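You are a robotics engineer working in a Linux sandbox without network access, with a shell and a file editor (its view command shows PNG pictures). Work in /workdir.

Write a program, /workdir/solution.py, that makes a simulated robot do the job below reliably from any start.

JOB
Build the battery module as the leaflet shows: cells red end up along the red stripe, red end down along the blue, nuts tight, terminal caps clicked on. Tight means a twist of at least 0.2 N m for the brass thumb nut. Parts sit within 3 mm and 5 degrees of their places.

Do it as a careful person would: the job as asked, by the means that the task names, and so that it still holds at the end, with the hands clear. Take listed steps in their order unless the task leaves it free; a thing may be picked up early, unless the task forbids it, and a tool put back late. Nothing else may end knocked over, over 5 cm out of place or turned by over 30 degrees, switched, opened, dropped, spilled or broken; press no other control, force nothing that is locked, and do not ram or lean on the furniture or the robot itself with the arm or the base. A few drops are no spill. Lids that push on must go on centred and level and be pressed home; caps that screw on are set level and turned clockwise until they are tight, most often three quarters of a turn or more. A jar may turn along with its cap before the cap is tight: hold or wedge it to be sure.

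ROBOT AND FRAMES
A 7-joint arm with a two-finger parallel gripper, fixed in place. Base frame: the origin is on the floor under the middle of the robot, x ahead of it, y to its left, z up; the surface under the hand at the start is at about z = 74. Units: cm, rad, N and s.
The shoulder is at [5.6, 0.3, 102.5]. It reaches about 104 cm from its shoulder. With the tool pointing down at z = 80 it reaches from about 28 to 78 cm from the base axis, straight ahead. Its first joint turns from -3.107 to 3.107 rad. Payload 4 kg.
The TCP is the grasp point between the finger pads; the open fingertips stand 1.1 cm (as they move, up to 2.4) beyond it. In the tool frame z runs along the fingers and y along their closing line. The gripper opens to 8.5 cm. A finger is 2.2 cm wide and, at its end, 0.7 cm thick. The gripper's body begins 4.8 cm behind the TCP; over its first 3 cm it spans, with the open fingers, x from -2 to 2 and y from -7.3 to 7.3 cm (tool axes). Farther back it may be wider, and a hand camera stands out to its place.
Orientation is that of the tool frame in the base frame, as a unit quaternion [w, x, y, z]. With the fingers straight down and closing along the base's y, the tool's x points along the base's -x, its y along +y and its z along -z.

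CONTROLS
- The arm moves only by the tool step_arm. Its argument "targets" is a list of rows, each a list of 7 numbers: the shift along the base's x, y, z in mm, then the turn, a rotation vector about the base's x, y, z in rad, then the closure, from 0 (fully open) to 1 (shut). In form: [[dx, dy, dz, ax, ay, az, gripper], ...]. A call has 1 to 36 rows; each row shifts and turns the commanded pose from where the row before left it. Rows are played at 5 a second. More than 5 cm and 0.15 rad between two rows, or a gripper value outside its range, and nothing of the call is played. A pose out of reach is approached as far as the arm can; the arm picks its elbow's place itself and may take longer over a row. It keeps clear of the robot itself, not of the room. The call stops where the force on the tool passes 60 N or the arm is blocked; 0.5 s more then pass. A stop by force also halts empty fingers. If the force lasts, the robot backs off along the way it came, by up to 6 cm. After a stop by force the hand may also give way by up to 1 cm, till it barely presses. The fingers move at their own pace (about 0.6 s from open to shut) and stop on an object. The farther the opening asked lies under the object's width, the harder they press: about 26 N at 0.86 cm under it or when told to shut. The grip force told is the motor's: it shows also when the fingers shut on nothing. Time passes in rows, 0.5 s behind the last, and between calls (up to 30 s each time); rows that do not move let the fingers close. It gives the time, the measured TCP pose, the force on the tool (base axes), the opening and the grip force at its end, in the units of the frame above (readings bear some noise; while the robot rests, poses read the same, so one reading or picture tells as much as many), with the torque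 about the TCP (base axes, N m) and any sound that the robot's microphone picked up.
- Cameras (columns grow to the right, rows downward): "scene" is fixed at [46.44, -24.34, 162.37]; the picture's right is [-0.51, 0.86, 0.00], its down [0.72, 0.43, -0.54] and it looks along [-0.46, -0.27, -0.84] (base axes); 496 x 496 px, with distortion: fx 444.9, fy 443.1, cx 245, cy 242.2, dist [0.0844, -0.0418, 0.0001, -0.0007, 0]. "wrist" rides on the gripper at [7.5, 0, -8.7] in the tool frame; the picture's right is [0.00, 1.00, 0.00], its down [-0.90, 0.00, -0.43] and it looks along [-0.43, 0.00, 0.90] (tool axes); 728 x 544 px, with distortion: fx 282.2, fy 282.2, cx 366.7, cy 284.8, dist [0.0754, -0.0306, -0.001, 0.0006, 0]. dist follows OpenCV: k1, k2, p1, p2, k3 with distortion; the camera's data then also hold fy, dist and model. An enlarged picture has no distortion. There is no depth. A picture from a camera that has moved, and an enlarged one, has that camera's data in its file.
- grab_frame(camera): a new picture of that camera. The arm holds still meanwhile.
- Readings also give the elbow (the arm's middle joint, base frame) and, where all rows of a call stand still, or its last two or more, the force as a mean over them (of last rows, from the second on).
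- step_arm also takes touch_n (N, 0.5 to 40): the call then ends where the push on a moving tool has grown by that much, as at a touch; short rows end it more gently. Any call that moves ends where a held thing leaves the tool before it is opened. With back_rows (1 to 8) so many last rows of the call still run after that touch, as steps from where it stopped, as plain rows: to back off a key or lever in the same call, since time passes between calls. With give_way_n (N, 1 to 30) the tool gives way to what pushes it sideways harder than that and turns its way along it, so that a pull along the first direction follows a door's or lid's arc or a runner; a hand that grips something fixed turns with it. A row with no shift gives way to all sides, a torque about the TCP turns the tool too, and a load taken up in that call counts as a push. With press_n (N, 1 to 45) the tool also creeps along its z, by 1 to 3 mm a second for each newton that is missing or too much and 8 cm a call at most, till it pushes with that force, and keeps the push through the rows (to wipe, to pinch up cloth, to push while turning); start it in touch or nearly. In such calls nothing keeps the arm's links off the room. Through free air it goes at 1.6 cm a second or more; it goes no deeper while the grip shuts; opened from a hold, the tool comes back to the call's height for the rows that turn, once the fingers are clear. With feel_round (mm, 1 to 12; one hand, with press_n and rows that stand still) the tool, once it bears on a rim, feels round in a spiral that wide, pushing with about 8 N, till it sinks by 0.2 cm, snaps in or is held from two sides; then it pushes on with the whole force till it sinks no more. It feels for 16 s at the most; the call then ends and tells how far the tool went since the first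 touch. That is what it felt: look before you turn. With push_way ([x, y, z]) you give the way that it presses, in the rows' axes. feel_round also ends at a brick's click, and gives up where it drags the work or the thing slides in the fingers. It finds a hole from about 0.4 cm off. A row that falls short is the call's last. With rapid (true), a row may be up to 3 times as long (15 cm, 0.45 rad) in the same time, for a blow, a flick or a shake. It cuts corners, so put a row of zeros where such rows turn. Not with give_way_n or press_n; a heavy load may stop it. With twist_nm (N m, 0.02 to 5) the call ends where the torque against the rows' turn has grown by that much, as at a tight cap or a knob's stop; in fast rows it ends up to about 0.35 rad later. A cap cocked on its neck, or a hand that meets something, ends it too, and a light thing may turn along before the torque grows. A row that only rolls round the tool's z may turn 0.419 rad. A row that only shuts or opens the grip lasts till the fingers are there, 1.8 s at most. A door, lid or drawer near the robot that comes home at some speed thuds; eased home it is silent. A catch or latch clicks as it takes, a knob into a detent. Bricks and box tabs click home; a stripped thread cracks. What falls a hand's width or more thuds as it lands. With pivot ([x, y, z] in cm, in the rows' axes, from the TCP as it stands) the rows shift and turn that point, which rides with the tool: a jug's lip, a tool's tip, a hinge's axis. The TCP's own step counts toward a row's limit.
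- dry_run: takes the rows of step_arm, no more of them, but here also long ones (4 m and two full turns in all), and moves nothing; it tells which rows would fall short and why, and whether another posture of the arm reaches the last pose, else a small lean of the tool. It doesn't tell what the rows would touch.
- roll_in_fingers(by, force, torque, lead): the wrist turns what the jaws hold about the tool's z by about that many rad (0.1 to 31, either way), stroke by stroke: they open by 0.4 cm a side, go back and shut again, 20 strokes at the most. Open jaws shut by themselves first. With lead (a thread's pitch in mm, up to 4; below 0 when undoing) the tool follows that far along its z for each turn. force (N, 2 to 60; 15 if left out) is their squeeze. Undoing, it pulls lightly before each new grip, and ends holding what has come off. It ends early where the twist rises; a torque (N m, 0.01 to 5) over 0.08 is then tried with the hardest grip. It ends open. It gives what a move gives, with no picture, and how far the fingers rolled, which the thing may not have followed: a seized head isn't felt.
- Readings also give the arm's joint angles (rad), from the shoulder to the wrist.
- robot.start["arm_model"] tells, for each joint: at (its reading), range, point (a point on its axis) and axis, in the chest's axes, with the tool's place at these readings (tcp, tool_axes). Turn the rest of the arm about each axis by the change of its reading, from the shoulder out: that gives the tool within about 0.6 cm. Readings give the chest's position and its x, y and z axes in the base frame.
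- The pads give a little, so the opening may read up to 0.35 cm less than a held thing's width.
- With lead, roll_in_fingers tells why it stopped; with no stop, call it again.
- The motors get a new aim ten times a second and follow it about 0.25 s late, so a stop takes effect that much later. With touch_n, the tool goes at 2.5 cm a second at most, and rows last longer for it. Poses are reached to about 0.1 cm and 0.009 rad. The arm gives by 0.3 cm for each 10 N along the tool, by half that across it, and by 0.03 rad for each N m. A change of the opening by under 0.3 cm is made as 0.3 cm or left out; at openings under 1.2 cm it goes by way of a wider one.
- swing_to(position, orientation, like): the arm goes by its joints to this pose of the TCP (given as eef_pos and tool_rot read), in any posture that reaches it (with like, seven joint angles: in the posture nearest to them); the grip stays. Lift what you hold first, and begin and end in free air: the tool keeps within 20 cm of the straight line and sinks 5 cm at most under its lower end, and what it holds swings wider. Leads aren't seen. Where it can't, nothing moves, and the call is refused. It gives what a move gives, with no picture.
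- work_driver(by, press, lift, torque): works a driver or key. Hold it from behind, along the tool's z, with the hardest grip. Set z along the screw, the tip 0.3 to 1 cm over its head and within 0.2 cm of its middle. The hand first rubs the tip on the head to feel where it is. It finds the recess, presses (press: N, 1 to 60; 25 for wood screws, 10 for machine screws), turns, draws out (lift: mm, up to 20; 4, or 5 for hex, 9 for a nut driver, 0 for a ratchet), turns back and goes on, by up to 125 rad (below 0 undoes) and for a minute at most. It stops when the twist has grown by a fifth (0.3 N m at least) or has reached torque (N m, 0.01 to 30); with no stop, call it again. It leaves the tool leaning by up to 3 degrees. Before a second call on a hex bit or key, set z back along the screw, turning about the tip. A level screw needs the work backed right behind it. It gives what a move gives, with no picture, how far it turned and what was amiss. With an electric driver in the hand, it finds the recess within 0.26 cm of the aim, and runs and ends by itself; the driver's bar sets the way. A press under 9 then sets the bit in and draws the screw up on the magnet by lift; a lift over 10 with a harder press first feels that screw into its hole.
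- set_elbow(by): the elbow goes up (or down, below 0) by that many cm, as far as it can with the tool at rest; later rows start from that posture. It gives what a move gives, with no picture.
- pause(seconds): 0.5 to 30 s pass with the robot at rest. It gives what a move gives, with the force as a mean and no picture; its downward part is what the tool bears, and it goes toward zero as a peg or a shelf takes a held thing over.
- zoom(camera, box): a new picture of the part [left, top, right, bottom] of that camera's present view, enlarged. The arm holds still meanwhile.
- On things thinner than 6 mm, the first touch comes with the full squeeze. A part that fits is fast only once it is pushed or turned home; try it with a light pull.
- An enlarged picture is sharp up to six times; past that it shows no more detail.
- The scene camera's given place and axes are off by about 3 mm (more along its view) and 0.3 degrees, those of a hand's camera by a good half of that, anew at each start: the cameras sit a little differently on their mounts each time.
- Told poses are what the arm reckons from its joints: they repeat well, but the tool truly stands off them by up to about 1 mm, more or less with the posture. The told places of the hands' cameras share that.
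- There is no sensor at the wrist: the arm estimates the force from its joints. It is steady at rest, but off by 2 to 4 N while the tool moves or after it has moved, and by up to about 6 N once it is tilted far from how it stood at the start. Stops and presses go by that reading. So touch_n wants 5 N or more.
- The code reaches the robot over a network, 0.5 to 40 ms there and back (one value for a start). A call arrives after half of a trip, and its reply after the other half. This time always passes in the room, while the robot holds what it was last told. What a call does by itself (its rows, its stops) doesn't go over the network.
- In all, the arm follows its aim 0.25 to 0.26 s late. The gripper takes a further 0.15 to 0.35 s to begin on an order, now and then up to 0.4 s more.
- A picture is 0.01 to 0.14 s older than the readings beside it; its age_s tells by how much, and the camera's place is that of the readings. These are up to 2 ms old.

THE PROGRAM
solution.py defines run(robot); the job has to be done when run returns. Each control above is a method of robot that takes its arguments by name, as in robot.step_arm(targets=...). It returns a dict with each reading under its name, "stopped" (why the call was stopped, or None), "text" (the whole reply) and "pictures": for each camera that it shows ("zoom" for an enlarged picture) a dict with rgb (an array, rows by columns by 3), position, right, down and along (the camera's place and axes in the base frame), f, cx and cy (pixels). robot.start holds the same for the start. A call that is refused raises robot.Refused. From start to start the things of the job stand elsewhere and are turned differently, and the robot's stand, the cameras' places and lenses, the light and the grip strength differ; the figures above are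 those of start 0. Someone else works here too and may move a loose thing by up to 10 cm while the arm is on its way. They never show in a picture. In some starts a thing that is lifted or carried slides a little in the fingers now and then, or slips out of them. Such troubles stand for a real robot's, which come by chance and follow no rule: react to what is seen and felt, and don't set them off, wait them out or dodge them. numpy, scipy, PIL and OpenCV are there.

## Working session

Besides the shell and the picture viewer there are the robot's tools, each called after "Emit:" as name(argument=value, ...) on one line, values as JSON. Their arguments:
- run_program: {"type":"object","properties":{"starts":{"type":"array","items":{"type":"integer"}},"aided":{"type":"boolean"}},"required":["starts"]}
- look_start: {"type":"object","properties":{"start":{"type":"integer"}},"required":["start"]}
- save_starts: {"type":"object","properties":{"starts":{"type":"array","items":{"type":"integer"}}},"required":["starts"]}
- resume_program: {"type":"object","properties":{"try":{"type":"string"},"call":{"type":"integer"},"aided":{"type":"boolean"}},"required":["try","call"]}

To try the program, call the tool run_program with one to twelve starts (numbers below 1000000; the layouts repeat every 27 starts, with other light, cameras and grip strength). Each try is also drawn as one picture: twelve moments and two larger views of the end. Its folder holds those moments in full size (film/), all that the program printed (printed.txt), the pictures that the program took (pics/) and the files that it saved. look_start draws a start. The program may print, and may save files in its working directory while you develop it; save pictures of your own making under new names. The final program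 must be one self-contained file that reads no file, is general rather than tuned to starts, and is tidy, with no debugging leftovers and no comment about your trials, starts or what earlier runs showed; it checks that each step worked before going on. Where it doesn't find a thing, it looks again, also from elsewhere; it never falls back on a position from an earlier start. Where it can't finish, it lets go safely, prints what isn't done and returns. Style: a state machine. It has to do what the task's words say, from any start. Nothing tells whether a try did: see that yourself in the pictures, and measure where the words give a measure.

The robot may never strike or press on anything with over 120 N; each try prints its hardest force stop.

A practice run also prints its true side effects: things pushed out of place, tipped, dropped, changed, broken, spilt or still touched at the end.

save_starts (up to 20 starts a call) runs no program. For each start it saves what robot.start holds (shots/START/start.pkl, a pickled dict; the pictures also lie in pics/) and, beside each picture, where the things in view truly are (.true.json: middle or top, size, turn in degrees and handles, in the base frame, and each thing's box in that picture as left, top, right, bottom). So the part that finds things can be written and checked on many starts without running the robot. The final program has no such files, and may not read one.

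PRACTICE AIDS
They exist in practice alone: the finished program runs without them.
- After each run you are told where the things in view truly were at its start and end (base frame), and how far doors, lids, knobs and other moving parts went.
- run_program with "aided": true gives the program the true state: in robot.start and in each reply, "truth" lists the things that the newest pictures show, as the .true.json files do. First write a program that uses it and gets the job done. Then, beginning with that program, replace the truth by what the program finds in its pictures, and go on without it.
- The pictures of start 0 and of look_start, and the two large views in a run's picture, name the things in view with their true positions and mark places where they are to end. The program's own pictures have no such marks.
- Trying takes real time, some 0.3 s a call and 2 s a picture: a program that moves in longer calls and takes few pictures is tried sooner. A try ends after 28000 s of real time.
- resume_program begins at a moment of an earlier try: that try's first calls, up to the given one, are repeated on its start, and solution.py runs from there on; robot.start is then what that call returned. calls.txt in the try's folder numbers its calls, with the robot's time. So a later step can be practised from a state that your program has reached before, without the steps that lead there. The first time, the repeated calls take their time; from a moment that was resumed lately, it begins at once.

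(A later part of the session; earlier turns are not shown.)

```bash
cd /workdir && sed -n 1,300p src/70_job*
```

```text
# ---------------------------------------------------------------- the leaflet's steps

@dataclass(frozen=True)
class Step:
    label: str
    name: str
    place: tuple            # of the middle of the part's underside, in the base's frame
    entry: float            # how far above its seat the part first meets the module
    yaw: float = 0.0
    red_up: bool = True
    copper: bool = False
    tightens: bool = False  # the nut is on its post already
    onward: float = 0.0     # the way along the base's x in which the row of cells grows

    def seats(self, thing):
        """The poses, in the base's frame, in which the part is rightly seated."""
        span = thing.kind.span
        yaws = YAWS if not span else [self.yaw] if self.name == 'bar' else [0, np.pi]
        return [at(*self.place, yaw) @ (UPRIGHT if self.red_up else RED_END_DOWN) for yaw in yaws]

    def preference(self, tool):
        """Extra cost of a tool pose in the base's frame."""
        if self.name == 'nut':
            return np.inf if tool[2, 2] > -0.9995 else 0.5 * (1 - tool[0, 0] * np.sign(self.place[0]))
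        if self.name in ('frame', 'bar'):
            return 0.6 * abs(tool[0, 0])
        return 3.0 * abs(tool[0, 1]) + 0.8 * (1 - self.onward * tool[0, 0]) if self.name == 'cell' else 0.0


def leaflet_steps(base):
    """The steps in the leaflet's order.

    Both nuts are run down before either is tightened: a lone tight nut would tip the clamp plate.
    """
    outward = np.sign(base[:2, 0] @ (base[:2, 3] - SHOULDER[:2])) or 1
    row = list(enumerate((x * outward for x in (-3.9, -1.3, 1.3, 3.9)), 1))
    return [Step('cooling plate', 'cooler', (0, 0, 3.6), 0.9),
            *(Step(f'cell {n} on the blue side', 'cell', (x, 1.8, 1.5), 2.1, red_up=False, onward=outward)
              for n, x in row),
            *(Step(f'cell {n} on the red side', 'cell', (x, -1.8, 1.5), 2.1, onward=outward) for n, x in row),
            Step('upper frame', 'frame', (0, 0, 7.0), 3.0),
            Step('copper bus bar', 'bar', (0, 1.8, 8.0), 0.2, yaw=np.pi, copper=True),
            Step('nickel bus bar', 'bar', (0, -1.8, 8.0), 0.2),
            Step('clamp plate', 'clamp', (0, 0, 8.3), 2.3),
            Step('first nut', 'nut', (POST_X, 0, 9.1), 0.9),
            Step('second nut', 'nut', (-POST_X, 0, 9.1), 0.9),
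            Step('tightening of the second nut', 'nut', (-POST_X, 0, 9.05), 0.9, tightens=True),
            Step('tightening of the first nut', 'nut', (POST_X, 0, 9.05), 0.9, tightens=True),
            Step('red cap', 'red cap', (2.6, -1.8, 9.55), 1.0),
            Step('black cap', 'black cap', (-2.6, 1.8, 9.55), 1.0)]


# ---------------------------------------------------------------- the state machine

COPPER_WARMTH = 0.35
NUT_TWIST = 0.32            # N m
RUN_DOWN = 27.0             # turn that takes a nut from the start of its thread to just above the plate
PATIENCE = 160              # states that one step may take; a setback counts as ten


class Job:
    """Each state is a method that returns the next state."""

    def __init__(self, robot):
        self.robot = robot
        self.arm = Arm(robot)
        self.eye = Eye(robot, self.arm)
        self.world = World()
        self.planner = Planner(self.world, self.arm)
        scene = View(robot.start['pictures']['scene'])
        self.bearing = bearing_of(scene.on_plane(scene.centre[None], NOMINAL_TABLE)[0])
        self.reset()

    def reset(self):
        self.steps = None
        self.plan = None
        self.in_hand = None         # pose of the held part in the tool's frame
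        self.site = None            # pose of the module as seen from where the hand is
        self.misses = 0             # tries at seating the held part
        self.patience = PATIENCE

    def run(self):
        state = self.survey
        while state:
            self.patience -= 1
            try:
                state = state() if self.patience > 0 else self.give_up()
            except (Setback, self.robot.Refused) as setback:
                print(f'Setback in {state.__name__}: {setback}')
                self.patience -= 10
                self.planner.shunned.append(self.arm.pose)
                state = self.recover

    @property
    def step(self):
        return self.steps[0]

    @property
    def base(self):
        if not self.world.one('base'):
            raise Setback('the base is not where it was')
        return self.world.one('base')

    # ---- moving and looking

    def carry_along(self):
        if self.world.held:
            self.world.held.pose = self.arm.pose @ self.in_hand

    def load(self):
        """Points on the held part, in the tool's frame."""
        held = self.world.held
        return carry(self.in_hand, held.kind.shape.solids.skin(0.6)) if held else np.zeros((0, 3))

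    def travel(self, goal):
        opening = max(self.arm.opening, FULL_OPENING * (1 - self.arm.closure))
        self.arm.follow(self.planner.way(self.arm.aim, goal, opening, self.load()))
        self.carry_along()

    def rise(self, height=SAFE_HEIGHT):
        """Goes straight up until the fingers and their load are at this height above the table."""
        arm = self.arm
        lowest = carry(arm.aim, np.vstack([*finger_solids(arm.opening).hulls(), self.load()]))[:, 2].min()
        if lowest < self.world.table + height:
            top = shifted(arm.aim, UP * (self.world.table + height - lowest))
            arm.follow([within_reach(T) for T in line(arm.aim, top)])
        self.carry_along()

    def withdraw(self, height=SAFE_HEIGHT):
        """Takes the empty hand up, opens it and looks down."""
        self.rise(height)
        if self.arm.wound:
            self.arm.unwind()
        self.arm.grip(FULL_OPENING)
        return self.look()

    def look(self):
        view = self.eye.wide()
        self.world.update(view)
        return view

    def look_from_above(self, tool):
        """Takes a picture from above a tool pose, unless the hand is there already. Tells whether it did."""
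        world = self.world
        above = within_reach(shifted(tool, UP * max(5.0, world.table + 10.8 - tool[2, 3])))
        while self.planner.hand_room(above, FULL_OPENING, world.solids()) < 0.7 and above[2, 3] < world.table + 25:
            above = within_reach(shifted(above, UP))
        if distance(above[:3, 3], self.arm.pose[:3, 3]) < 2.5 and lean_between(above, self.arm.pose) < 0.4:
            return False
        self.arm.ask_opening(FULL_OPENING)
        self.travel(above)
        self.look()
        return True

    def viewpoints(self):
        """Poses from which the table is seen, the likeliest first."""
        for reach, tilt, height, turns in ((44, 0.45, 34, (-0.33, 0.33)), (32, 0.2, 30, (0.3, -0.3)),
                                           (58, 0.4, 28, (-0.4, 0, 0.4)), (44, 0.4, 34, (1.0, -1.0, -1.7, 1.7))):
            for bearing in np.clip(self.bearing + np.array(turns), -3.0, 3.0):
                yield pose(polar(reach, bearing, self.world.table + height), pointing_down(bearing, tilt))

    def search(self, found, most=None):
        """Looks from one place after another until found() holds."""
        for viewpoint in itertools.islice(self.viewpoints(), most):
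            if found():
                break
            self.arm.ask_opening(FULL_OPENING)
            self.travel(viewpoint)
            self.look()
        return found()

    def locate_module(self, view):
        """Measures the module from where the hand is: the arm's reckoning is a little off in each posture."""
        fit = fit_edges(view, self.world.shape_of(self.base), self.base.pose,
                        np.array([0.08, 0.08, 0.04, 0.001, 0.001, 0.005]), self.world.solids(but=[self.base]))
        self.site = fit.pose if fit.support > 0.45 else self.base.pose

    # ---- getting ready

    def survey(self):
        self.arm.grip(FULL_OPENING)
        self.arm.swing(next(self.viewpoints()))
        self.search(lambda: not any(self.world.missing(name) for name in KINDS), most=4)
        if not self.search(lambda: self.world.one('base')):
            raise Setback('the base was not found')
        self.bearing = bearing_of(self.base.middle)
        return self.choose

    def move_base(self):
        """Draws the base to where the hand can stand upright over all of it."""
        base, arm = self.base, self.arm
        site = self.planner.new_site(base)
        if site is None:
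            raise Setback('there is no free place for the base')
        grip, goal, height = site
        if self.look_from_above(grip.tool):
            return self.choose
        self.reach_down(grip.tool, grip.opening, 1.5)
        self.squeeze(grip)
        try:
            arm.play([shifted(T, UP * height) @ inverse(grip.in_hand) for T in [base.pose] + line(base.pose, goal, 0.8)])
            if height:
                arm.feel(shifted(arm.aim, -UP * (height + 0.1)), 10)
            reached = arm.pose @ grip.in_hand
            base.pose, base.sharpness = at(*reached[:2, 3], self.world.table, yaw_of(reached)), 0.0
        finally:
            arm.grip(grip.opening)
        self.withdraw()
        return self.choose

    def calibrate(self):
        """Finds how the camera truly sits, from three views of the base."""
        base, views = self.base, []
        for turned in (-1.3, 0.0, 1.3):
            yaw = bearing_of(base.middle) + turned
            self.travel(within_reach(pose(base.pose[:3, 3] + UP * 15.5, pointing_down(yaw))))
            if not self.world.confirm(self.eye.wide(), base):
                raise Setback('the base is not where it was')
            views.append(self.eye.close_up(np.vstack(base.solids.hulls())))
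        for _ in range(2):
            fits = [fit_edges(view, base.kind.shape, base.pose, np.array([0.25, 0.25, 0.15, 0.004, 0.004, 0.02]),
                              self.world.solids(but=[base])) for view in views]
            if min(fit.support for fit in fits) < 0.5:
                raise Setback('the base was not seen well')
            correction, T = calibrate(views, fits, self.world.table)
            base.pose = at(*T[:2, 3], self.world.table, yaw_of(T))
        self.eye.correction = correction
        for thing in self.world.things:
            thing.sharpness = 0.0
        self.steps = leaflet_steps(base.pose)
        return self.choose

    # ---- choosing a part and a grip

    def suitable(self):
        """The loose parts that could serve the present step."""
        things = self.world.all(self.step.name)
        return [thing for thing in things if thing.warmth > COPPER_WARMTH] if self.step.copper else things

    def plan_for(self, thing):
        """What to do next with this part: mount it, turn it or bring it nearer."""
        planner, step = self.planner, self.step
        end = 1 if step.red_up else -1

        def mounting():
            plan = planner.mount(thing, step, upright_grips(thing))
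            return plan.cost if plan else np.inf

        def standing_up():
            return planner.ease(thing, slanting_grips(thing, end))

        def taking():
            return planner.ease(thing, upright_grips(thing, tilts=(0,)))

        attitude = round(thing.pose[2, 2])
        if attitude == end:
            return (planner.mount(thing, step, upright_grips(thing))
                    or planner.relocate(thing, upright_grips(thing), end, mounting))
        if attitude == -end:
            return (planner.relocate(thing, slanting_grips(thing, -end), 0, standing_up)
                    or planner.relocate(thing, upright_grips(thing), -end, taking))
        return (planner.relocate(thing, slanting_grips(thing, end), end, taking)
                or planner.relocate(thing, lying_grips(thing), 0, standing_up))

    def best_plan(self):
        """Of the parts that need least turning, the plan for the one that is easiest to take."""
        end = 1 if self.step.red_up else -1
        for attitude in (end, 0, -end):
            things = [thing for thing in self.suitable() if round(thing.pose[2, 2]) == attitude]
            things.sort(key=lambda thing: -self.world.solids(but=[thing]).gap(thing.middle + UP, 8.0))
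            plans = list(itertools.islice(filter(None, map(self.plan_for, things)), 3 if attitude == end else 1))
            if plans:
                return min(plans, key=lambda plan: plan.cost)
        return None

    def choose(self):
        if self.steps == []:
            return self.finish
        if not self.search(lambda: self.world.one('base')):
            raise Setback('the base was not found')
        if not self.planner.site_ok(self.base.pose, 0.4 if self.steps else 0.0):
            return self.move_base
        if self.steps is None:
            return self.calibrate
        if self.step.tightens:
            return self.tighten
        if not self.search(self.suitable):
            raise Setback(f'the part for the {self.step.label} was not found')
        self.plan = self.best_plan()
        if self.plan:
            return self.take
        if self.step.name == 'clamp':
            return self.rake
        raise Setback(f'no grip was found for the {self.step.label}')

    # ---- taking a part

    def reach_down(self, tool, opening, clear=4.5):
```

```bash
cd /workdir && sed -n 300,600p src/70_job*; cat dev/tail.py dev/build.py dev/replay.py dev/lib.py dev/ll.sh dev/mock.py
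```

```text
    def reach_down(self, tool, opening, clear=4.5):
        """Lowers the open fingers to a pose, the last stretch by touch."""
        arm = self.arm
        arm.ask_opening(opening)
        height = arm.aim[2, 3] - tool[2, 3]
        above = within_reach(shifted(tool, UP * height))
        arm.follow([above] * 2 + line(above, shifted(tool, UP * min(clear, height))))
        if arm.feel(tool, 9) and arm.pose[2, 3] > tool[2, 3] + 0.25:
            raise Setback('the fingers met something on the way down')

    def centre_on(self, thing, grip):
        """Makes sure that the part is between the open fingers, and evens them out."""
        arm, before = self.arm, thing.pose
        fit = self.world.measure(self.eye.wide(), thing, 0.25, self.world.solids(but=[thing]), either_way=False)
        if fit.share < 0.25:
            return
        if fit.support < 0.4:
            raise Setback('the part is not between the fingers')
        thing.pose = fit.pose
        centred = shifted(grip.tool, (carry(thing.pose, grip.centre) - carry(before, grip.centre)) * (1, 1, 0))
        if distance(arm.pose[:3, 3], centred[:3, 3]) > (0.05 if thing.name == 'nut' else 0.1):
            arm.go(centred, 0.05)

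    def squeeze(self, grip):
        arm = self.arm
        arm.grip(grip.width - 1.0)
        if not grip.width - 0.45 < arm.opening < grip.width + 0.2:
            opening = arm.opening
            arm.grip(grip.opening)
            raise Setback(f'the fingers closed to {opening} cm, not on the part')

    def take(self):
        if self.look_from_above(self.plan.grip.tool):
            thing = min(self.suitable(), key=lambda thing: distance(thing.middle, self.plan.thing.middle), default=None)
            if thing is None or distance(thing.middle, self.plan.thing.middle) > 3:
                return self.choose
            self.plan = self.plan_for(thing)
            return self.take if self.plan else self.choose
        thing, grip = self.plan.thing, self.plan.grip
        self.reach_down(grip.tool, grip.opening, min(grip.lift + 1.0, 4.5))
        self.centre_on(thing, grip)
        self.squeeze(grip)
        off_centre = carry(inverse(self.arm.pose) @ thing.pose, grip.centre) - carry(grip.in_hand, grip.centre)
        self.in_hand, self.misses = shifted(grip.in_hand, off_centre * (1, 0, 1)), 0
        self.world.things.remove(thing)
        self.world.held = thing
        self.arm.go(shifted(self.arm.aim, UP * grip.lift), pace=1.5)
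        return self.bring if self.plan.mounts else self.set_down

    def measure_held(self, view):
        """Measures how the part sits in the fingers: as before, slid down, or shifted and turned."""
        held, tool = self.world.held, self.arm.pose
        self.carry_along()
        ahead = unit(np.cross(tool[:3, 1], -UP))
        axes = np.column_stack([ahead, tool[:3, 1], np.cross(ahead, tool[:3, 1])])
        pivot, blockers = carry(held.pose, self.plan.grip.centre), self.world.solids(but=[held])
        spin = float(HOLDS[held.name].is_round and held.kind.span > 0)
        lean = 0.02 if held.kind.radius > 2 or held.name == 'cell' else 0.002

        def fitted(pitch, *sigma):
            start = nudged(held.pose, (0, 0, 0, 0, pitch, 0), pivot, axes)[0]
            return fit_edges(view, held.kind.shape, start, np.array(sigma), blockers, pivot=pivot, axes=axes)

        fit = fitted(0, 0.012, 0.04, 0.3, lean / 2, lean, 0.004 + 0.03 * spin)
        for pitch in (0, 0.3, -0.3, 0.6, -0.6, 0.9, -0.9):
            loose = fitted(pitch, 0.3, 0.05, 0.4, 2 * lean, 0.12, 0.004 + 0.1 * spin)
            fit = loose if loose.support > fit.support + (0.08 if lean > 0.01 else 0.15) else fit
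            if fit.support > 0.55:
                break
        if fit.support < 0.4:
            raise Setback('the part was not seen in the fingers')
        held.pose, self.in_hand = fit.pose, inverse(tool) @ fit.pose

    def let_go(self, play):
        self.arm.grip(self.plan.grip.width + play)
        held, self.world.held = self.world.held, None
        return held

    def set_down(self):
        """Puts the held part down on the table."""
        goal, arm, held = self.plan.goal, self.arm, self.world.held
        self.travel(within_reach(shifted(goal, UP * 3.0) @ inverse(self.in_hand)))
        view = self.eye.wide()
        self.measure_held(view)
        self.world.update(view)
        if self.world.solids(but=[held]).gap(carry(goal, held.kind.shape.solids.skin(0.8))).min() < 0.5:
            raise Setback('the free place is taken')
        if not np.isfinite(strain(goal @ inverse(self.in_hand), STRETCH + 0.5)):
            raise Setback('the part has turned in the fingers')
        arm.go(shifted(goal, UP * 0.7) @ inverse(self.in_hand))
        arm.feel(shifted(goal, -UP * 0.2) @ inverse(self.in_hand), 6, pace=0.2)
        self.let_go(1.0)
        held.pose, held.sharpness = goal, 0.0
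        self.world.things.append(held)
        self.withdraw(8.5)
        return self.choose

    def rake(self):
        """Draws the clamp plate along its rest until it is within reach."""
        plate, arm = self.world.one('clamp'), self.arm
        raking = self.planner.raking(plate)
        if raking is None:
            raise Setback('the clamp plate is out of reach')
        hook, end = raking
        if self.look_from_above(hook):
            return self.choose
        self.reach_down(hook, RAKE_OPENING)
        arm.feel(end, 15)
        way = (arm.pose[:3, 3] - hook[:3, 3]) * (1, 1, 0)
        plate.pose, plate.sharpness = shifted(plate.pose, way - RAKE_GAP * unit(way)), 0.0
        arm.go(shifted(arm.aim, -RAKE_GAP * unit(way)))
        self.withdraw(8.5)
        return self.choose

    # ---- mounting it

    def over_seat(self, rise=0.0, aside=0.0):
        """The tool pose that holds the part so far above and beside its seat."""
        return self.site @ at(y=aside, z=rise) @ self.plan.goal @ inverse(self.in_hand)

    def height_left(self):
        return self.arm.pose[2, 3] - self.over_seat()[2, 3]

    def check_grip(self):
        """Makes sure that the part can still be seated as it sits in the fingers."""
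        tool, held = self.over_seat(), self.world.held
        room = self.planner.hand_room(tool, self.plan.grip.width + 0.5, self.world.solids(but=[held]))
        askew = held.name == 'nut' and (np.hypot(*self.in_hand[:2, 3]) > 0.16 or tool[2, 2] > -0.9994)
        if askew or room < -0.05 or not np.isfinite(strain(tool, STRETCH + 0.7)):
            raise Setback('the part has shifted in the fingers')

    def bring(self):
        """Carries the part over the module and looks at both."""
        self.site = self.base.pose
        self.travel(within_reach(self.over_seat(max(SAFE_HEIGHT - 0.7 - self.step.place[2], self.step.entry + 1.2))))
        view = self.eye.wide()
        self.measure_held(view)
        self.world.update(view)
        moved = distance(self.site[:3, 3], self.base.pose[:3, 3]) > 1.0
        self.site = self.base.pose
        self.check_grip()
        return self.bring if moved else self.align

    def align(self):
        """Brings the part to just above its seat, by pictures that show both."""
        step, arm, held = self.step, self.arm, self.world.held
        rise = step.entry + 0.55
        aside = 0.2 * np.sign(step.place[1]) if step.name == 'cell' else 0.0
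        arm.go(within_reach(self.over_seat(max(rise, self.height_left()), aside)), 0.07)
        if arm.feel(self.over_seat(rise, aside), 9):
            raise Setback('the part met something above its seat')
        for _ in range(4):
            self.carry_along()
            target = carry(self.site, circle(*step.place[:2], step.place[2] + step.entry, 3.0, 8))
            view = self.eye.close_up(np.vstack(held.solids.hulls(0.6) + [target]))
            self.measure_held(view)
            self.locate_module(view)
            self.check_grip()
            corners = carry(self.in_hand, np.vstack(held.kind.shape.solids.hulls()))
            miss = carry(self.over_seat(rise, aside), corners) - carry(arm.pose, corners)
            if np.linalg.norm(miss[:, :2], axis=1).max() < 0.15:
                arm.go(self.over_seat(rise), 0.04)
                return self.screw if step.name == 'nut' else self.insert
            arm.go(self.over_seat(rise, aside), 0.05)
        raise Setback('the part could not be lined up')

    def insert(self):
        """Lowers the part into its seat, feeling round for it after a miss. A cap is pressed until it snaps on."""
        arm, is_cap = self.arm, 'cap' in self.step.name
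        force = 26 + 4 * self.misses if is_cap else 10 + 3 * self.misses
        arm.feel(self.over_seat(-0.03 * force), force, pace=0.2)
        if self.misses and self.height_left() > self.step.entry - 0.4 and not is_cap:
            arm.feel_round(10)
        if self.height_left() < 0.25 and (not is_cap or arm.snapped):
            return self.release
        self.misses += 1
        arm.go(self.over_seat(self.step.entry + 0.55))
        if self.misses > 2:
            raise Setback('the part does not go in')
        return self.align

    def screw(self):
        """Sets the nut on its post and runs it down to just above the clamp plate."""
        arm, turned = self.arm, 0.0
        arm.feel(self.over_seat(0.35), 6, pace=0.1)
        if self.height_left() > 0.75:
            raise Setback('the nut does not go onto its post')
        self.world.held, nut = None, self.world.held
        while turned < RUN_DOWN - 1:
            turned += arm.roll(RUN_DOWN - turned)
            if arm.reading['stopped']:
                break
        self.world.held = nut
        return self.release

    def release(self):
        part = self.let_go(1.2 if self.step.name == 'nut' else 0.55)
        part.pose = self.plan.goal
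        self.world.mounted.append(part)
        return self.verify

    def mounted_part(self):
        """The part that sits at the present step's place."""
        return min((part for part in self.world.mounted if part.name == self.step.name),
                   key=lambda part: distance(part.pose[:2, 3], self.step.place[:2]))

    def tighten(self):
        """Turns a nut that is on its post until it is tight."""
        arm = self.arm

        def tool(site):
            tools = [grip.tool for grip in upright_grips(Thing('nut', site @ self.mounted_part().pose), tilts=(0,))]
            return min(tools, key=lambda T: strain(T) + self.step.preference(inverse(site) @ T))

        self.look_from_above(tool(self.base.pose))
        self.reach_down(shifted(tool(self.base.pose), UP * 1.8), 3.8)
        self.locate_module(self.eye.wide())
        self.reach_down(tool(self.site), 3.8)
        for _ in range(3):
            arm.roll(15, torque=NUT_TWIST)
            if arm.reading['stopped']:
                break
        if 'torque asked' not in arm.text:
            raise Setback('the nut did not come tight')
        return self.verify

    def verify(self):
        """Checks in a picture that the part sits in its place."""
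        part = self.mounted_part()
        view = self.withdraw(SAFE_HEIGHT + 1.5)
        self.world.mounted.remove(part)
        self.locate_module(view)
        seat = self.site @ part.pose
        fit = fit_edges(view, part.kind.shape, seat, np.array([0.03, 0.03, 0.25, 0.01, 0.01, 0.005]), self.world.solids())
        if fit.support < 0.4 or abs(fit.pose[2, 3] - seat[2, 3]) > 0.35:
            raise Setback(f'the {self.step.label} is not in its place')
        self.world.mounted.append(part)
        self.steps.pop(0)
        self.patience, self.planner.shunned = PATIENCE, []
        return self.choose

    # ---- troubles and the end

    def holds_part(self):
        if self.world.held and self.arm.opening < self.plan.grip.width - 0.5:
            self.world.held = None
        return self.world.held is not None

    def recover(self):
        """Gets the hand clear and looks anew. A part that is still held is set aside, to be taken afresh."""
        if not self.holds_part():
            self.withdraw()
            return self.choose if self.world.things else self.survey
        self.rise()
        held = self.world.held
        grip = replace(self.plan.grip, in_hand=self.in_hand)
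        attitude = round(held.pose[2, 2]) if held.name == 'cell' else 1
        plan = self.planner.placing(held, grip, attitude, lambda: 0.0)
        if plan is None:
            raise Setback('there is no place to set the part aside')
        self.plan = plan
        return self.set_down

    def give_up(self):
        """Lets go safely and tells what is left."""
        try:
            if self.holds_part():
                self.recover()()
            self.rise(20)
        except (Setback, self.robot.Refused):
            self.arm.feel(shifted(self.arm.aim, -UP * 15), 6)
            self.arm.grip(self.arm.opening + 1.0)
            self.arm.play([shifted(self.arm.aim, UP * 12)])
        print('Not done: ' + (', '.join(step.label for step in self.steps) if self.steps else 'the whole module'))

    def finish(self):
        self.rise(20)
        print('The module is built.')


def run(robot):
    Job(robot).run()


# ======== development logging (not part of the final program)
import pickle as _pk, time as _time, traceback as _tb, builtins as _bi
_LOG = open('log.txt', 'w'); _J = [None]
np.set_printoptions(precision=3, suppress=True, linewidth=200)
def _log(*a):
    j = _J[0]
    _bi.print(f"[{j.robot._n} {j.arm.reading['time_s']:.0f}s]" if j else '', *a, file=_LOG, flush=True)
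def print(*a):
    _log('PRINT', *a); _bi.print(f"[{_J[0].robot._n}]", *[str(x)[:150] for x in a])
_NAME = {id(k.shape): n for n, k in KINDS.items()}
_fit_edges = fit_edges; _QUIET = [0]
def _draw(view, items):
    im = np.ascontiguousarray(view.rgb.astype(np.uint8))
    for label, shape, T, bl in items:
        e, _ = edges_in_sight(view, shape, T, bl)
        uv = view.project(carry(T, e[:, :3]))
        for u, v in uv: cv2.circle(im, (int(round(u*16)), int(round(v*16))), 9, (255, 0, 255), -1, cv2.LINE_AA, 4)
        if len(uv) and label: cv2.putText(im, label, (int(uv[:, 0].min()), int(uv[:, 1].min())-2), 0, 0.35, (255, 255, 0), 1, cv2.LINE_AA)
    cv2.imwrite(f'v{view.n:04d}.jpg', im[..., ::-1], [1, 88])
def fit_edges(view, shape, start, sigma, blockers=Solids(), **k):
    f = _fit_edges(view, shape, start, sigma, blockers, **k)
    if not _QUIET[0]:
        ax = k.get('axes', np.eye(3)); piv = k.get('pivot', start[:3, 3]); D = f.pose @ inverse(start)
        _log('   fit', view.n, _NAME.get(id(shape), 'module'), f'sup {f.support:.2f} sh {f.share:.2f} d', (carry(D, piv)-piv) @ ax, 'r', turn_vector(D[:3, :3]) @ ax, 'at', f.pose[:3, 3])
        view.items.append(('', shape, f.pose, blockers)); _draw(view, view.items)
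    return f
def _wrap_eye(name):
    g = getattr(Eye, name)
    def w(self, *a):
        v = g(self, *a); v.n = self.robot._n; v.items = []
        j = _J[0]
        _pk.dump(dict(n=v.n, tool=self.arm.pose, w=self.arm.opening, corr=self.correction, in_hand=j.in_hand, table=j.world.table, held=j.world.held and j.world.held.name,
                      things=[(t.name, t.pose, t.merit, t.warmth, t.sharpness) for t in j.world.things], mounted=[(t.name, t.pose) for t in j.world.mounted]), _STATE); _STATE.flush()
        return v
    setattr(Eye, name, w)
_STATE = open('state.pkl', 'wb')
_wrap_eye('wide'); _wrap_eye('close_up')
_update = World.update
def _upd(self, view):
    before = {id(t): (t.name, t.middle) for t in self.things}; t0 = _time.process_time()
    _QUIET[0] += 1
    try: _update(self, view)
    finally: _QUIET[0] -= 1
    now = [(t.name, t.middle) for t in self.things]
    gone = [f'{n}{p[:2].round(1)}' for n, p in before.values() if not any(m == n and distance(p, q) < 1 for m, q in now)]
    new = [f'{n}{p[:2].round(1)}' for n, p in now if not any(m == n and distance(p, q) < 1 for m, q in before.values())]
    _log('   update', view.n, f'{_time.process_time()-t0:.1f}s', 'gone', gone, 'new', new, 'missing', {n: self.missing(n) for n in KINDS if self.missing(n)})
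    view.items += [(t.name + ('v' if t.pose[2, 2] < -.7 else '' if t.pose[2, 2] > .7 else '-'), self.shape_of(t), t.pose, self.solids(but=[t])) for t in self.things]; _draw(view, view.items)
World.update = _upd
class _Spy:
    def __init__(s, r): s.__dict__['r'] = r
    def __getattr__(s, k):
        a = getattr(s.r, k)
        if k not in ('step_arm', 'roll_in_fingers', 'swing_to', 'pause', 'set_elbow'): return a
        def f(**kw):
            l = a(**kw); rows = kw.get('targets'); o = {x: y for x, y in kw.items() if x not in ('targets', 'position', 'orientation', 'like')}
            snd = [x for x in l['text'].split('\n') if any(w in x.lower() for w in ('sound', 'click', 'thud', 'hear', 'crack'))]
            _log(' ', k if not rows else f'{len(rows)}r {np.sum(rows, 0)[:3]/10}', o or '', 'p', l['eef_pos'], 'F', l['ft_force'], 'w', l['grip_width'], 'j37', round(l['joint angles'][2], 1), round(l['joint angles'][6], 1), (l['stopped'] or '')[:110], snd or '', {x: y for x, y in l.items() if 'roll' in x or 'strokes' in x} or '', l['text'][-300:] if 'feel_round' in kw else '')
            return l
        return f
def _wrap_state(name):
    g = getattr(Job, name)
    def w(self):
        _log('STATE', name, self.steps[0].label if self.steps else '')
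        if name in ('release', 'screw'): _log('   left %.2f' % self.height_left(), 'in hand', self.in_hand[:3, 3], self.in_hand[:3, 2])
        if name in SNAP and self.steps: _pk.dump(_snapshot(self, name), open(f'snap{self.robot._n:04d}.pkl', 'wb'))
        return g(self)
    w.__name__ = name; setattr(Job, name, w)
SNAP = ('choose',)
def _snapshot(j, name):
    T = lambda t: dict(t.__dict__)
    return dict(state=name, n=j.robot._n, things=[T(t) for t in j.world.things], mounted=[T(t) for t in j.world.mounted], table=j.world.table, bare=np.packbits(j.world.bare),
                corr=j.eye.correction, mount=j.eye.mount, lens={k: v for k, v in j.eye.lens.items() if k != 'rgb'}, bearing=j.bearing, left=[s.label for s in j.steps], row=[s.place[0] for s in j.steps if s.name == 'cell'], closure=j.arm.closure)
for _n in STATES: _wrap_state(_n)
def run(robot):
    if RESUME:
        s = _pk.loads(RESUME); j = Job.__new__(Job); j.robot = _Spy(robot); j.arm = Arm(j.robot); j.arm.closure = s['closure']
        if 'eef_pos' not in robot.start: j.arm.reading = robot.pause(seconds=0.5)
        j.eye = Eye.__new__(Eye); j.eye.__dict__.update(robot=j.robot, arm=j.arm, lens=dict(s['lens'], rgb=np.zeros((544, 728, 3))), mount=s['mount'], correction=s['corr'])
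        j.world = w = World(); j.planner = Planner(w, j.arm); w.table = s['table']; w.bare = np.unpackbits(s['bare'])[:w.bare.size].reshape(w.bare.shape) > 0
        w.things = [Thing(**t) for t in s['things']]; w.mounted = [Thing(**t) for t in s['mounted']]
        j.bearing = s['bearing']; j.reset(); j.steps = [x for x in leaflet_steps(w.one('base').pose) if x.label in s['left']]
        j.survey = getattr(j, s['state'])
    else: j = Job(_Spy(robot))
    _J[0] = j
    try: j.run()
    except Exception: _log(_tb.format_exc()); _bi.print(_tb.format_exc()[-900:])
    _log('END')
"""build.py [final] | [resume SNAPFILE]"""
import glob,sys,re
src=''.join(open(f).read() for f in sorted(glob.glob('/workdir/src/*.py')))
if sys.argv[1:2]!=['final']:
    job=src[src.index('class Job'):]
    states=sorted(set(re.findall(r'return self\.(\w+)\b(?![(.\[])',job)+re.findall(r'(?:else|=) self\.(\w+)\b(?![(.\[])',job))&set(re.findall(r'\n    def (\w+)\(self\)',job))-set(re.findall(r'@property\n    def (\w+)',job)))
    res=repr(open(sys.argv[2],'rb').read()) if sys.argv[1:2]==['resume'] else None
    src+=f'\n\nSTATES = {states}\nRESUME = {res}\n'+open('/workdir/dev/tail.py').read()
compile(src,'s','exec'); open('/workdir/solution.py','w').write(src); print(len(src.split('\n')),'lines')
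import pickle,json,glob,numpy as np
from PIL import Image
def states(run):
    f=open(f'{run}/state.pkl','rb'); out={}
    while True:
        try: s=pickle.load(f)
        except EOFError: return out
        out[s['n']]=s
def pics(run):
    """call number (as in the log) -> picture file stem"""
    st=sorted(states(run)); fs=sorted((f for f in glob.glob(f'{run}/pics/*.json') if not f.split('/')[-1].startswith('000')),key=lambda f:int(f.split('/')[-1].split('_')[0]))
    fs=fs[-len(st):] if len(fs)>=len(st) else fs
    return {n:f[:-5] for n,f in zip(st,fs)}
def view(S,run,n,_c={}):
    if run not in _c: _c[run]=(states(run),pics(run))
    st,ps=_c[run]; s=st[n]; p=json.load(open(ps[n]+'.json')); p['rgb']=np.array(Image.open(ps[n]+'.png').convert('RGB'))
    v=S.View(p,s['corr'],S.hand_in_sight(s['w']).moved(s['tool']))
    w=S.World(); w.table=s['table']; w.things=[S.Thing(a,T,wa,m,sh) for a,T,m,wa,sh in s['things']]; w.mounted=[S.Thing(a,T) for a,T in s['mounted']]
    if s['held']: w.held=S.Thing(s['held'],s['tool']@s['in_hand'])
    return v,w,s
def job(S,snap):
    s=pickle.load(open(snap,'rb')); j=S.Job.__new__(S.Job); j.world=w=S.World(); j.planner=S.Planner(w,type('A',(),dict(pose=S.pose(axes=S.pointing_down(0))))); w.table=s['table']
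    w.bare=np.unpackbits(s['bare'])[:w.bare.size].reshape(w.bare.shape)>0
    w.things=[S.Thing(**t) for t in s['things']]; w.mounted=[S.Thing(**t) for t in s['mounted']]
    j.steps=[x for x in S.leaflet_steps(w.one('base').pose) if x.label in s['left']]
    return j
import glob,sys,types,pickle,time
import numpy as np, cv2
def load(upto='99'):
    src=''.join(open(f).read() for f in sorted(glob.glob('/workdir/src/*.py')) if f.split('/')[-1][:2]<=upto)
    open('/workdir/out/_sol.py','w').write(src)
    sys.path.insert(0,'/workdir/out'); import _sol
    return _sol
def overlay(S,view,items,scale=1):
    im=np.ascontiguousarray(view.rgb.astype(np.uint8))
    im[~view.clear]=(im[~view.clear]*0.5+(60,0,60)).astype(np.uint8)
    if scale!=1: im=cv2.resize(im,None,fx=scale,fy=scale,interpolation=cv2.INTER_CUBIC)
    for label,shape,T in items:
        e,_=S.edges_in_sight(view,shape,T,S.Solids())
        uv=(view.project(S.carry(T,e[:,:3]))+.5)*scale-.5
        for u,v in uv: cv2.circle(im,(int(round(u*16)),int(round(v*16))),9,(255,0,255),-1,cv2.LINE_AA,4)
        if len(uv) and label: cv2.putText(im,label,(int(uv[:,0].min()),int(uv[:,1].min())-2),0,0.35,(255,255,0),1,cv2.LINE_AA)
    return im
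def hand(S,l):
    T=S.pose(l['p'],l['R']); return S.hand_in_sight(l['w']).moved(T)
def sub(f,a,b):
    f='/workdir/src/'+f if '/' not in f else f
    s=open(f).read(); assert s.count(a)==1,(f,s.count(a),a); open(f,'w').write(s.replace(a,b))
def between(f,a,b,new):
    f='/workdir/src/'+f if '/' not in f else f
    s=open(f).read(); assert s.count(a)==1,(f,s.count(a),a); i=s.index(a); j=s.index(b,i+1) if b else len(s)
    open(f,'w').write(s[:i]+new+s[j:])
def trace(S):
    W=S.World; m=W.measure
    def measure(self,view,thing,slack,bl,**k):
        f=m(self,view,thing,slack,bl,**k)
        if thing.name in TR:
            sc,sh=self.judge(view,thing,f.pose)
            print('    ',thing.name,'known' if thing in self.things else 'new',np.round(f.pose[:3,3],1),'up%.1f yaw%.0f'%(f.pose[2,2],np.degrees(S.yaw_of(f.pose))),'col %.2f share %.2f sup %.2f'%(sc,sh,f.support))
        return f
    W.measure=measure
import os
TR=os.environ.get('TR','').split(',')
#!/bin/bash
# compact log: ll.sh RUN FROM TO
awk -v a=${2:-0} -v b=${3:-99999} '{n=substr($1,2)+0} n>=a && n<=b' /workdir/runs/$1/log.txt | sed -E 's/stopped in row ([0-9]+): the force on the tool changed by as much.*/TOUCH \1/; s/ +/ /g; s/\[ /[/g; s/ \]/]/g; s/\{.touch_n.: ([0-9]+)\}/T\1/; s/ gone \[\] new \[\] missing \{\}//' | cut -c1-${W:-190}
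"""logic-only mock: exact motion, perception patched"""
import sys,os; sys.path.insert(0,'/workdir/dev')
from lib import *
import subprocess; subprocess.run(['python','/workdir/dev/build.py'],stdout=subprocess.DEVNULL)
os.makedirs('/tmp/mock',exist_ok=True); os.chdir('/tmp/mock'); sys.path.insert(0,'/workdir')
import solution as S
from scipy.spatial.transform import Rotation as Rot
s=sys.argv[1]
L=pickle.load(open(f'/workdir/runs/008_start{s}/log.pkl','rb'))
class R:
    class Refused(Exception): pass
    def __init__(r):
        r.start=pickle.load(open(f'/workdir/shots/{s}/start.pkl','rb')); r._n=0; r.t=0; r.w=8.52
        w,x,y,z=r.start['tool_rot']; r.T=S.pose(r.start['eef_pos'],Rot.from_quat([x,y,z,w]).as_matrix()); r.k=0; r.rows=0
    def read(r,stop=None,text=''):
        r._n+=1; q=Rot.from_matrix(r.T[:3,:3]).as_quat()
        return dict(time_s=round(r.t,1),eef_pos=r.T[:3,3].round(2).tolist(),tool_rot=[q[3],*q[:3]],ft_force=[0,0,0],moment=[0,0,0],grip_width=r.w,finger_force=0,stopped=stop,text=text,**{'joint angles':[0]*7})
    def step_arm(r,targets,**k):
        assert 1<=len(targets)<=36
        for row in targets:
            assert np.linalg.norm(row[:3])<=50 and np.linalg.norm(row[3:6])<=.15 and 0<=row[6]<=1,row
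            r.T=S.pose(r.T[:3,3]+np.array(row[:3])/10,S.turn(row[3:6])@r.T[:3,:3]); r.t+=.2
            if not np.isfinite(S.strain(r.T,73)) and r._n>2: print('  unreachable',r._n,S.arm_coordinates(r.T).round(2))
        j=S._J[0]; w=8.52*(1-targets[-1][6]); r.t+=.5
        g=j.plan.grip.width if j.plan else 6.2
        r.w=round(max(w,g-.1) if abs(w-(g-1))<.01 else w,2)
        return r.read(text='heard: snap' if k.get('touch_n',0)>20 else '')
    def swing_to(r,position,orientation,like):
        w,x,y,z=orientation; r.T=S.pose(position,Rot.from_quat([x,y,z,w]).as_matrix()); return r.read()
    def set_elbow(r,by): return r.read()
    def pause(r,seconds): return r.read()
    def roll_in_fingers(r,**k):
        r.w=3.8; return r.read('the twist rose' if 'torque' in k else None,'fingers rolled: 14.0\n torque asked')
    def grab_frame(r,camera): 
        r._n+=1; return dict(pictures={camera:L[1]['pic']})
    def zoom(r,camera,box):
        assert 0<=box[0]<box[2]<=728 and 0<=box[1]<box[3]<=544,box
        r._n+=1; return dict(pictures={'zoom':L[2]['pic']})
def update(W,view):
    if not W.things and not W.mounted:
        for i in (1,3): S._update(W,S.View(L[i]['pic'],hand=hand(S,L[i])))
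        S._fit_edges=lambda view,shape,start,*a,**k:S.Fit(start,.9,.9)
S._QUIET[0]=1; S.World.update=update; S.World.confirm0=S.World.confirm
S.World.confirm=lambda W,v,t: True if S._J[0].world.things and S._fit_edges.__name__=='<lambda>' else W.confirm0(v,t)
S.calibrate=lambda v,f,t:(np.eye(4),f[0].pose)
r=R(); t=time.time(); S.run(r); print(s,'calls',r._n,'sim',round(r.t),'cpu',round(time.time()-t))
```

```bash
cd /workdir && ls runs | tail -14; W=260 dev/ll.sh 013_start13 0 30; ls runs/013_start13 | head -30; nproc
```

```text
012_start7
012_start9
013_start1
013_start11
013_start12
013_start13
013_start27
013_start29
013_start30
013_start34
013_start4
013_start5
013_start6
013_start8
[1 0s] STATE survey 
[2 0s] 2r [0. 0. 0.] p [20.16, -40.34, 108.19] F [0.0, 0.0, 0.0] w 8.53 j37 0.0 -1.9 
[3 1s] swing_to p [13.33, -43.39, 107.99] F [-1.3, -2.2, -0.3] w 8.53 j37 -0.0 0.0 
[4 7s] 1r [0.008 0.006 0.01] p [13.35, -43.39, 107.99] F [-1.3, -2.2, -0.3] w 8.53 j37 -0.0 0.0 
[5 8s] update 5 1.5s gone [] new ['leaflet[71.6 -69.5]', 'base[56.5 -53.]', 'clamp[37.9 -65.9]', 'tray[56. -31.9]', 'cell[42.8 -38.3]', 'cell[53.5 -37.2]', 'cell[53.1 -31.2]', 'cell[56.3 -34.8]', 'cell[44. -37.9]', 'cell[59. -32.5]', 'cell[58.7 -26.4]', 'cell[
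[6 8s] 10r [25.052 13.613 0.005] p [38.36, -29.71, 108.0] F [-1.3, -2.2, -0.8] w 8.53 j37 -0.3 -0.0 
[7 12s] update 7 1.2s gone ['cell[44. -37.9]', 'cooler[39.3 -68.9]'] new ['cell[61.8 -30.1]', 'bar[27.1 -61.5]', 'cooler[78. -40.1]'] missing {'frame': 1, 'rack': 1}
[8 12s] 5r [-9.477 7.391 -4.] p [28.88, -22.3, 104.03] F [-1.2, -1.9, -1.8] w 8.53 j37 -0.3 0.0 
[9 15s] update 9 0.6s gone [] new [] missing {'frame': 1, 'rack': 1}
[10 15s] 7r [-16.609 -9.052 -0.015] p [12.31, -31.38, 103.98] F [1.3, -2.2, -0.7] w 8.53 j37 -0.0 0.0 
[11 18s] update 11 0.8s gone [] new [] missing {'frame': 1, 'rack': 1}
[11 18s] STATE choose 
[11 18s] STATE move_base 
[11 18s] PRINT Setback in move_base: there is no free place for the base
[11 18s] STATE recover 
[12 18s] 2r [0. 0. 0.] p [12.31, -31.38, 103.98] F [0.9, -2.8, -0.7] w 8.53 j37 -0.0 0.0 
[13 21s] update 13 0.8s gone [] new [] missing {'frame': 1, 'rack': 1}
[13 21s] STATE choose 
[13 21s] STATE move_base 
[13 21s] PRINT Setback in move_base: there is no free place for the base
[13 21s] STATE recover 
[14 21s] 2r [0. 0. 0.] p [12.31, -31.38, 103.98] F [1.0, -2.8, -0.6] w 8.53 j37 -0.0 0.0 
[15 24s] update 15 0.9s gone [] new [] missing {'frame': 1, 'rack': 1}
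[15 24s] STATE choose 
[15 24s] STATE move_base 
[15 24s] PRINT Setback in move_base: there is no free place for the base
[15 24s] STATE recover 
[16 24s] 2r [0. 0. 0.] p [12.31, -31.38, 103.98] F [0.9, -2.8, -0.7] w 8.53 j37 -0.0 0.0 
[17 27s] update 17 0.9s gone [] new [] missing {'frame': 1, 'rack': 1}
[17 27s] STATE choose 
[17 27s] STATE move_base 
[17 27s] PRINT Setback in move_base: there is no free place for the base
[17 27s] STATE recover 
[18 27s] 2r [0. 0. 0.] p [12.31, -31.38, 103.98] F [1.0, -2.8, -0.7] w 8.53 j37 -0.0 0.0 
[19 30s] update 19 0.8s gone [] new [] missing {'frame': 1, 'rack': 1}
[19 30s] STATE choose 
[19 30s] STATE move_base 
[19 30s] PRINT Setback in move_base: there is no free place for the base
[19 30s] STATE recover 
[20 30s] 2r [0. 0. 0.] p [12.31, -31.38, 103.98] F [0.9, -2.8, -0.7] w 8.53 j37 -0.0 0.0 
[21 33s] update 21 0.8s gone [] new [] missing {'frame': 1, 'rack': 1}
[21 33s] STATE choose 
[21 33s] STATE move_base 
[21 33s] PRINT Setback in move_base: there is no free place for the base
[21 33s] STATE recover 
[22 33s] 2r [0. 0. 0.] p [12.31, -31.38, 103.98] F [0.9, -2.8, -0.7] w 8.53 j37 -0.0 0.0 
[23 36s] update 23 0.9s gone [] new [] missing {'frame': 1, 'rack': 1}
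[23 36s] STATE choose 
[23 36s] STATE move_base 
[23 36s] PRINT Setback in move_base: there is no free place for the base
[23 36s] STATE recover 
[24 36s] 2r [0. 0. 0.] p [12.31, -31.38, 103.98] F [0.9, -2.9, -0.7] w 8.53 j37 -0.0 0.0 
[25 40s] update 25 0.9s gone [] new [] missing {'frame': 1, 'rack': 1}
[25 40s] STATE choose 
[25 40s] STATE move_base 
[25 40s] PRINT Setback in move_base: there is no free place for the base
[25 40s] STATE recover 
[26 40s] 2r [0. 0. 0.] p [12.31, -31.38, 103.98] F [0.9, -2.9, -0.7] w 8.53 j37 -0.0 0.0 
[27 43s] update 27 1.0s gone [] new [] missing {'frame': 1, 'rack': 1}
[27 43s] STATE choose 
[27 43s] STATE move_base 
[27 43s] PRINT Setback in move_base: there is no free place for the base
[27 43s] STATE recover 
[28 43s] 2r [0. 0. 0.] p [12.31, -31.38, 103.98] F [0.9, -2.9, -0.7] w 8.53 j37 -0.0 0.0 
[29 46s] update 29 0.9s gone [] new [] missing {'frame': 1, 'rack': 1}
[29 46s] STATE choose 
[29 46s] STATE move_base 
[29 46s] PRINT Setback in move_base: there is no free place for the base
[29 46s] STATE recover 
[30 46s] 2r [0. 0. 0.] p [12.31, -31.38, 103.98] F [0.9, -2.9, -0.7] w 8.53 j37 -0.0 0.0 
calls.txt
film
film.png
log.txt
pics
printed.txt
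solution.py
state.pkl
v0005.jpg
v0007.jpg
v0009.jpg
v0011.jpg
v0013.jpg
v0015.jpg
v0017.jpg
v0019.jpg
v0021.jpg
v0023.jpg
v0025.jpg
v0027.jpg
v0029.jpg
v0031.jpg
v0033.jpg
v0035.jpg
2
```

View /workdir/runs/013_start13/v0007.jpg

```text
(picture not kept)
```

```bash
cd /workdir && W=230 dev/ll.sh 013_start1 386 412 | cut -c1-230; echo; W=200 dev/ll.sh 013_start5 322 330; echo; W=200 dev/ll.sh 013_start29 26 34; ls shots | tr '\n' ' '
```

```text
[386 893s] set_elbow {'by': 30} p [62.64, 3.25, 89.35] F [-0.8, 1.5, 0.1] w 3.76 j37 0.0 -1.4 
[387 894s] 2r [0. 0. 0.] p [62.63, 3.24, 89.35] F [-0.7, 1.5, 0.1] w 8.48 j37 0.0 -1.4 
[388 896s] update 388 0.2s
[388 896s] fit 388 module sup 0.78 sh 0.82 d [-0.047 -0.026 -0.01] r [-0. -0.001 0.] at [63.138 -4.347 73.99]
[388 896s] fit 388 nut sup 0.86 sh 1.00 d [0.011 -0.053 0.024] r [0.009 0.002 -0.] at [62.67 3.188 83.112]
[388 896s] STATE choose tightening of the first nut
[388 896s] STATE tighten tightening of the first nut
[389 896s] 6r [1.015 -15.156 1.39] p [63.59, -11.86, 90.68] F [-0.8, 0.6, -0.2] w 8.48 j37 0.0 -1.0 
[390 898s] update 390 0.4s
[391 898s] 3r [0.033 -0.023 0.] p [63.68, -11.9, 90.75] F [-0.7, 0.6, -0.4] w 3.84 j37 0.0 -1.0 
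[392 900s] 7r [-0.012 -0.003 -3.19] T9 p [63.64, -11.93, 87.5] F [-0.9, 1.2, 0.1] w 3.84 j37 0.0 -1.0 
[393 902s] fit 393 module sup 0.78 sh 0.61 d [-0.036 -0.038 0.01] r [-0.001 -0. 0.001] at [63.149 -4.359 74.01]
[394 902s] 3r [-0.032 -0.023 0.] p [63.64, -11.93, 87.5] F [-0.9, 1.3, 0.2] w 3.84 j37 0.0 -1.0 
[395 903s] 4r [-0.008 0.001 -1.761] T9 p [63.61, -11.94, 85.69] F [-0.9, 1.7, 0.0] w 3.84 j37 0.0 -1.0 
[396 904s] roll_in_fingers {'by': 15.0, 'force': 15, 'lead': 1.0, 'torque': 0.32} p [63.56, -11.93, 85.61] F [-2.3, -0.1, -1.5] w 3.8 j37 0.2 -1.0 it turns too hard, or the strokes slip, at about 0.28 N m {'fingers rolled': 5.986,
[396 948s] PRINT Setback in tighten: the nut did not come tight
[396 948s] STATE recover tightening of the first nut
[397 948s] 1r [0. 0. 2.164] p [63.51, -11.9, 87.77] F [-1.3, -0.2, -1.3] w 3.8 j37 0.2 -1.0 
[398 949s] 2r [0. 0. 0.] p [63.53, -11.9, 87.73] F [-1.5, -0.2, -1.1] w 3.8 j37 0.2 -1.0 
[399 950s] set_elbow {'by': 30} p [63.53, -11.9, 87.73] F [-1.4, -0.2, -1.2] w 3.8 j37 0.2 -1.0 
[400 950s] 2r [0. 0. 0.] p [63.53, -11.89, 87.74] F [-1.5, -0.2, -1.1] w 8.52 j37 0.2 -1.0 
[401 952s] update 401 0.3s
[401 952s] STATE choose tightening of the first nut
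[401 952s] STATE tighten tightening of the first nut
[402 952s] 1r [0.125 -0.006 3.01] p [63.66, -11.98, 90.74] F [-2.4, 0.9, 0.2] w 8.52 j37 0.2 -1.0 
[403 953s] update 403 0.3s
[404 953s] 3r [-0.002 0.037 0.] p [63.7, -11.93, 90.77] F [-2.1, 0.4, 1.0] w 3.84 j37 0.2 -1.0 
[405 954s] 7r [-0.022 0.012 -3.215] T9 p [63.7, -11.89, 87.56] F [-2.2, 1.0, -0.3] w 3.84 j37 0.2 -1.0 
[406 956s] fit 406 module sup 0.79 sh 0.61 d [-0.066 -0.078 -0.005] r [-0.001 -0. 0.002] at [63.118 -4.399 73.995]
[407 956s] 3r [-0.055 -0.071 0.] p [63.62, -11.97, 87.59] F [-2.2, 1.1, -0.3] w 3.84 j37 0.2 -1.0 
[408 958s] 4r [-0.01 -0.003 -1.826] T9 p [63.62, -11.97, 85.71] F [-1.6, 0.9, 0.5] w 3.84 j37 0.2 -1.0 
[409 959s] roll_in_fingers {'by': 15.0, 'force': 15, 'lead': 1.0, 'torque': 0.32} p [63.71, -11.97, 85.61] F [-0.6, 0.8, 0.0] w 3.8 j37 0.2 0.1 the twist at the wrist rose to the torque asked for {'fingers rolled': 11.921, 'stroke
[409 1042s] STATE verify tightening of the first nut
[410 1042s] 2r [0. 0. 3.66] p [63.74, -11.99, 89.28] F [-0.9, 1.4, 0.1] w 3.8 j37 0.2 0.1 
[411 1043s] 2r [0. 0. 0.] p [63.74, -11.97, 89.23] F [-1.0, 1.4, 0.0] w 3.8 j37 0.2 0.1 
[412 1044s] set_elbow {'by': 30} p [63.74, -11.97, 89.24] F [-1.1, 1.5, 0.0] w 3.8 j37 0.2 0.1 

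[322 629s] update 322 0.6s
[322 629s] fit 322 module sup 0.72 sh 1.00 d [-0.008 -0.022 0.038] r [-0. 0. 0.001] at [66.697 -9.879 74.038]
[322 629s] fit 322 nut sup 0.86 sh 1.00 d [-0.013 -0.026 0.168] r [0.007 0. -0.] at [59.191 -11.168 83.308]
[322 629s] STATE choose second nut
[322 629s] STATE take second nut
[323 629s] 7r [-6.984 11.663 -4.5] p [52.14, 0.54, 84.83] F [0.4, -1.4, 0.9] w 8.52 j37 0.1 -0.5 
[324 632s] update 324 0.3s
[324 632s] STATE take second nut
[325 632s] 4r [0.004 0.016 -3.676] p [52.1, 0.51, 81.15] F [0.1, -0.1, 1.5] w 3.96 j37 0.1 -0.5 
[326 634s] 10r [0.016 0.026 -4.505] T9 p [52.08, 0.52, 76.66] F [-0.4, 0.0, 0.2] w 3.96 j37 0.1 -0.5 
[327 637s] fit 327 nut sup 0.09 sh 1.00 d [0.119 -0.033 0.] r [0. -0. -0.] at [52.25 0.529 74.]
[327 637s] PRINT Setback in take: the part is not between the fingers
[327 637s] STATE recover second nut
[328 637s] 4r [0. 0. 11.103] p [52.13, 0.51, 87.8] F [-1.3, -1.0, -0.8] w 3.96 j37 0.1 -0.5 
[329 638s] 2r [0. 0. 0.] p [52.14, 0.51, 87.8] F [-1.2, -1.3, -0.8] w 8.48 j37 0.1 -0.5 
[330 640s] update 330 0.3s gone ['nut[52.1 0.6]'] new ['nut[56. 8.6]'] missing {}
[330 640s] STATE choose second nut
[330 640s] STATE take second nut

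[26 45s] fit 20 base sup 0.82 sh 0.97 d [-0.322 -0.501 0.451] r [-0.004 -0.003 0.003] at [44.897 -51.078 74.451]
[26 45s] fit 23 base sup 0.86 sh 1.00 d [0.027 -0.372 0.42] r [-0. -0.004 0.004] at [45.246 -50.949 74.42]
[26 45s] fit 26 base sup 0.91 sh 1.00 d [-0.029 0.007 0.43] r [0.004 -0. 0.003] at [45.19 -50.569 74.43]
[26 45s] fit 20 base sup 0.82 sh 0.99 d [-0. 0.001 0.013] r [-0.001 -0.001 -0.] at [44.979 -50.783 74.013]
[26 45s] fit 23 base sup 0.86 sh 1.00 d [0.005 -0.005 -0.012] r [-0.001 -0.001 0.] at [44.984 -50.788 73.988]
[26 45s] fit 26 base sup 0.91 sh 1.00 d [-0.009 0.002 -0.004] r [0. -0. 0.] at [44.97 -50.781 73.996]
[26 45s] STATE choose cooling plate
[26 45s] STATE take cooling plate
[27 45s] 8r [17.527 11.149 -4.69] p [62.76, -39.74, 84.7] F [-0.6, -0.7, -0.6] w 8.48 j37 -0.3 0.3 
[28 47s] update 28 0.7s
[28 47s] STATE take cooling plate
[29 47s] 4r [-0.581 0.028 -3.209] p [62.24, -39.76, 81.57] F [-1.5, -1.3, 1.2] w 3.04 j37 -0.3 0.3 
[30 50s] 10r [-0.03 0.029 -4.514] T9 p [62.18, -39.72, 77.07] F [-1.5, -0.1, 0.7] w 3.04 j37 -0.3 0.3 
[31 52s] fit 31 cooler sup 0.12 sh 0.99 d [0.153 0.721 -0.] r [-0. -0. -0.071] at [62.334 -38.981 74.]
[31 52s] PRINT Setback in take: the part is not between the fingers
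[31 52s] STATE recover cooling plate
[32 52s] 4r [0. 0. 10.81] p [62.22, -39.6, 87.9] F [0.8, 0.2, 0.3] w 3.04 j37 -0.3 0.3 
[33 53s] 2r [0. 0. 0.] p [62.17, -39.7, 87.86] F [0.4, 0.2, 0.0] w 8.52 j37 -0.3 0.3 
[34 55s] update 34 0.8s gone ['cell[56.2 -21.3]', 'cooler[62.2 -39.7]'] new ['cell[55.1 -21.1]', 'cooler[63.8 -46.]'] missing {}
[34 55s] STATE choose cooling plate
[34 55s] STATE take cooling plate
0 1 10 11 12 13 2 27 28 29 3 30 31 32 33 34 35 36 37 38 39 4 40 5 6 7 8 9 
```

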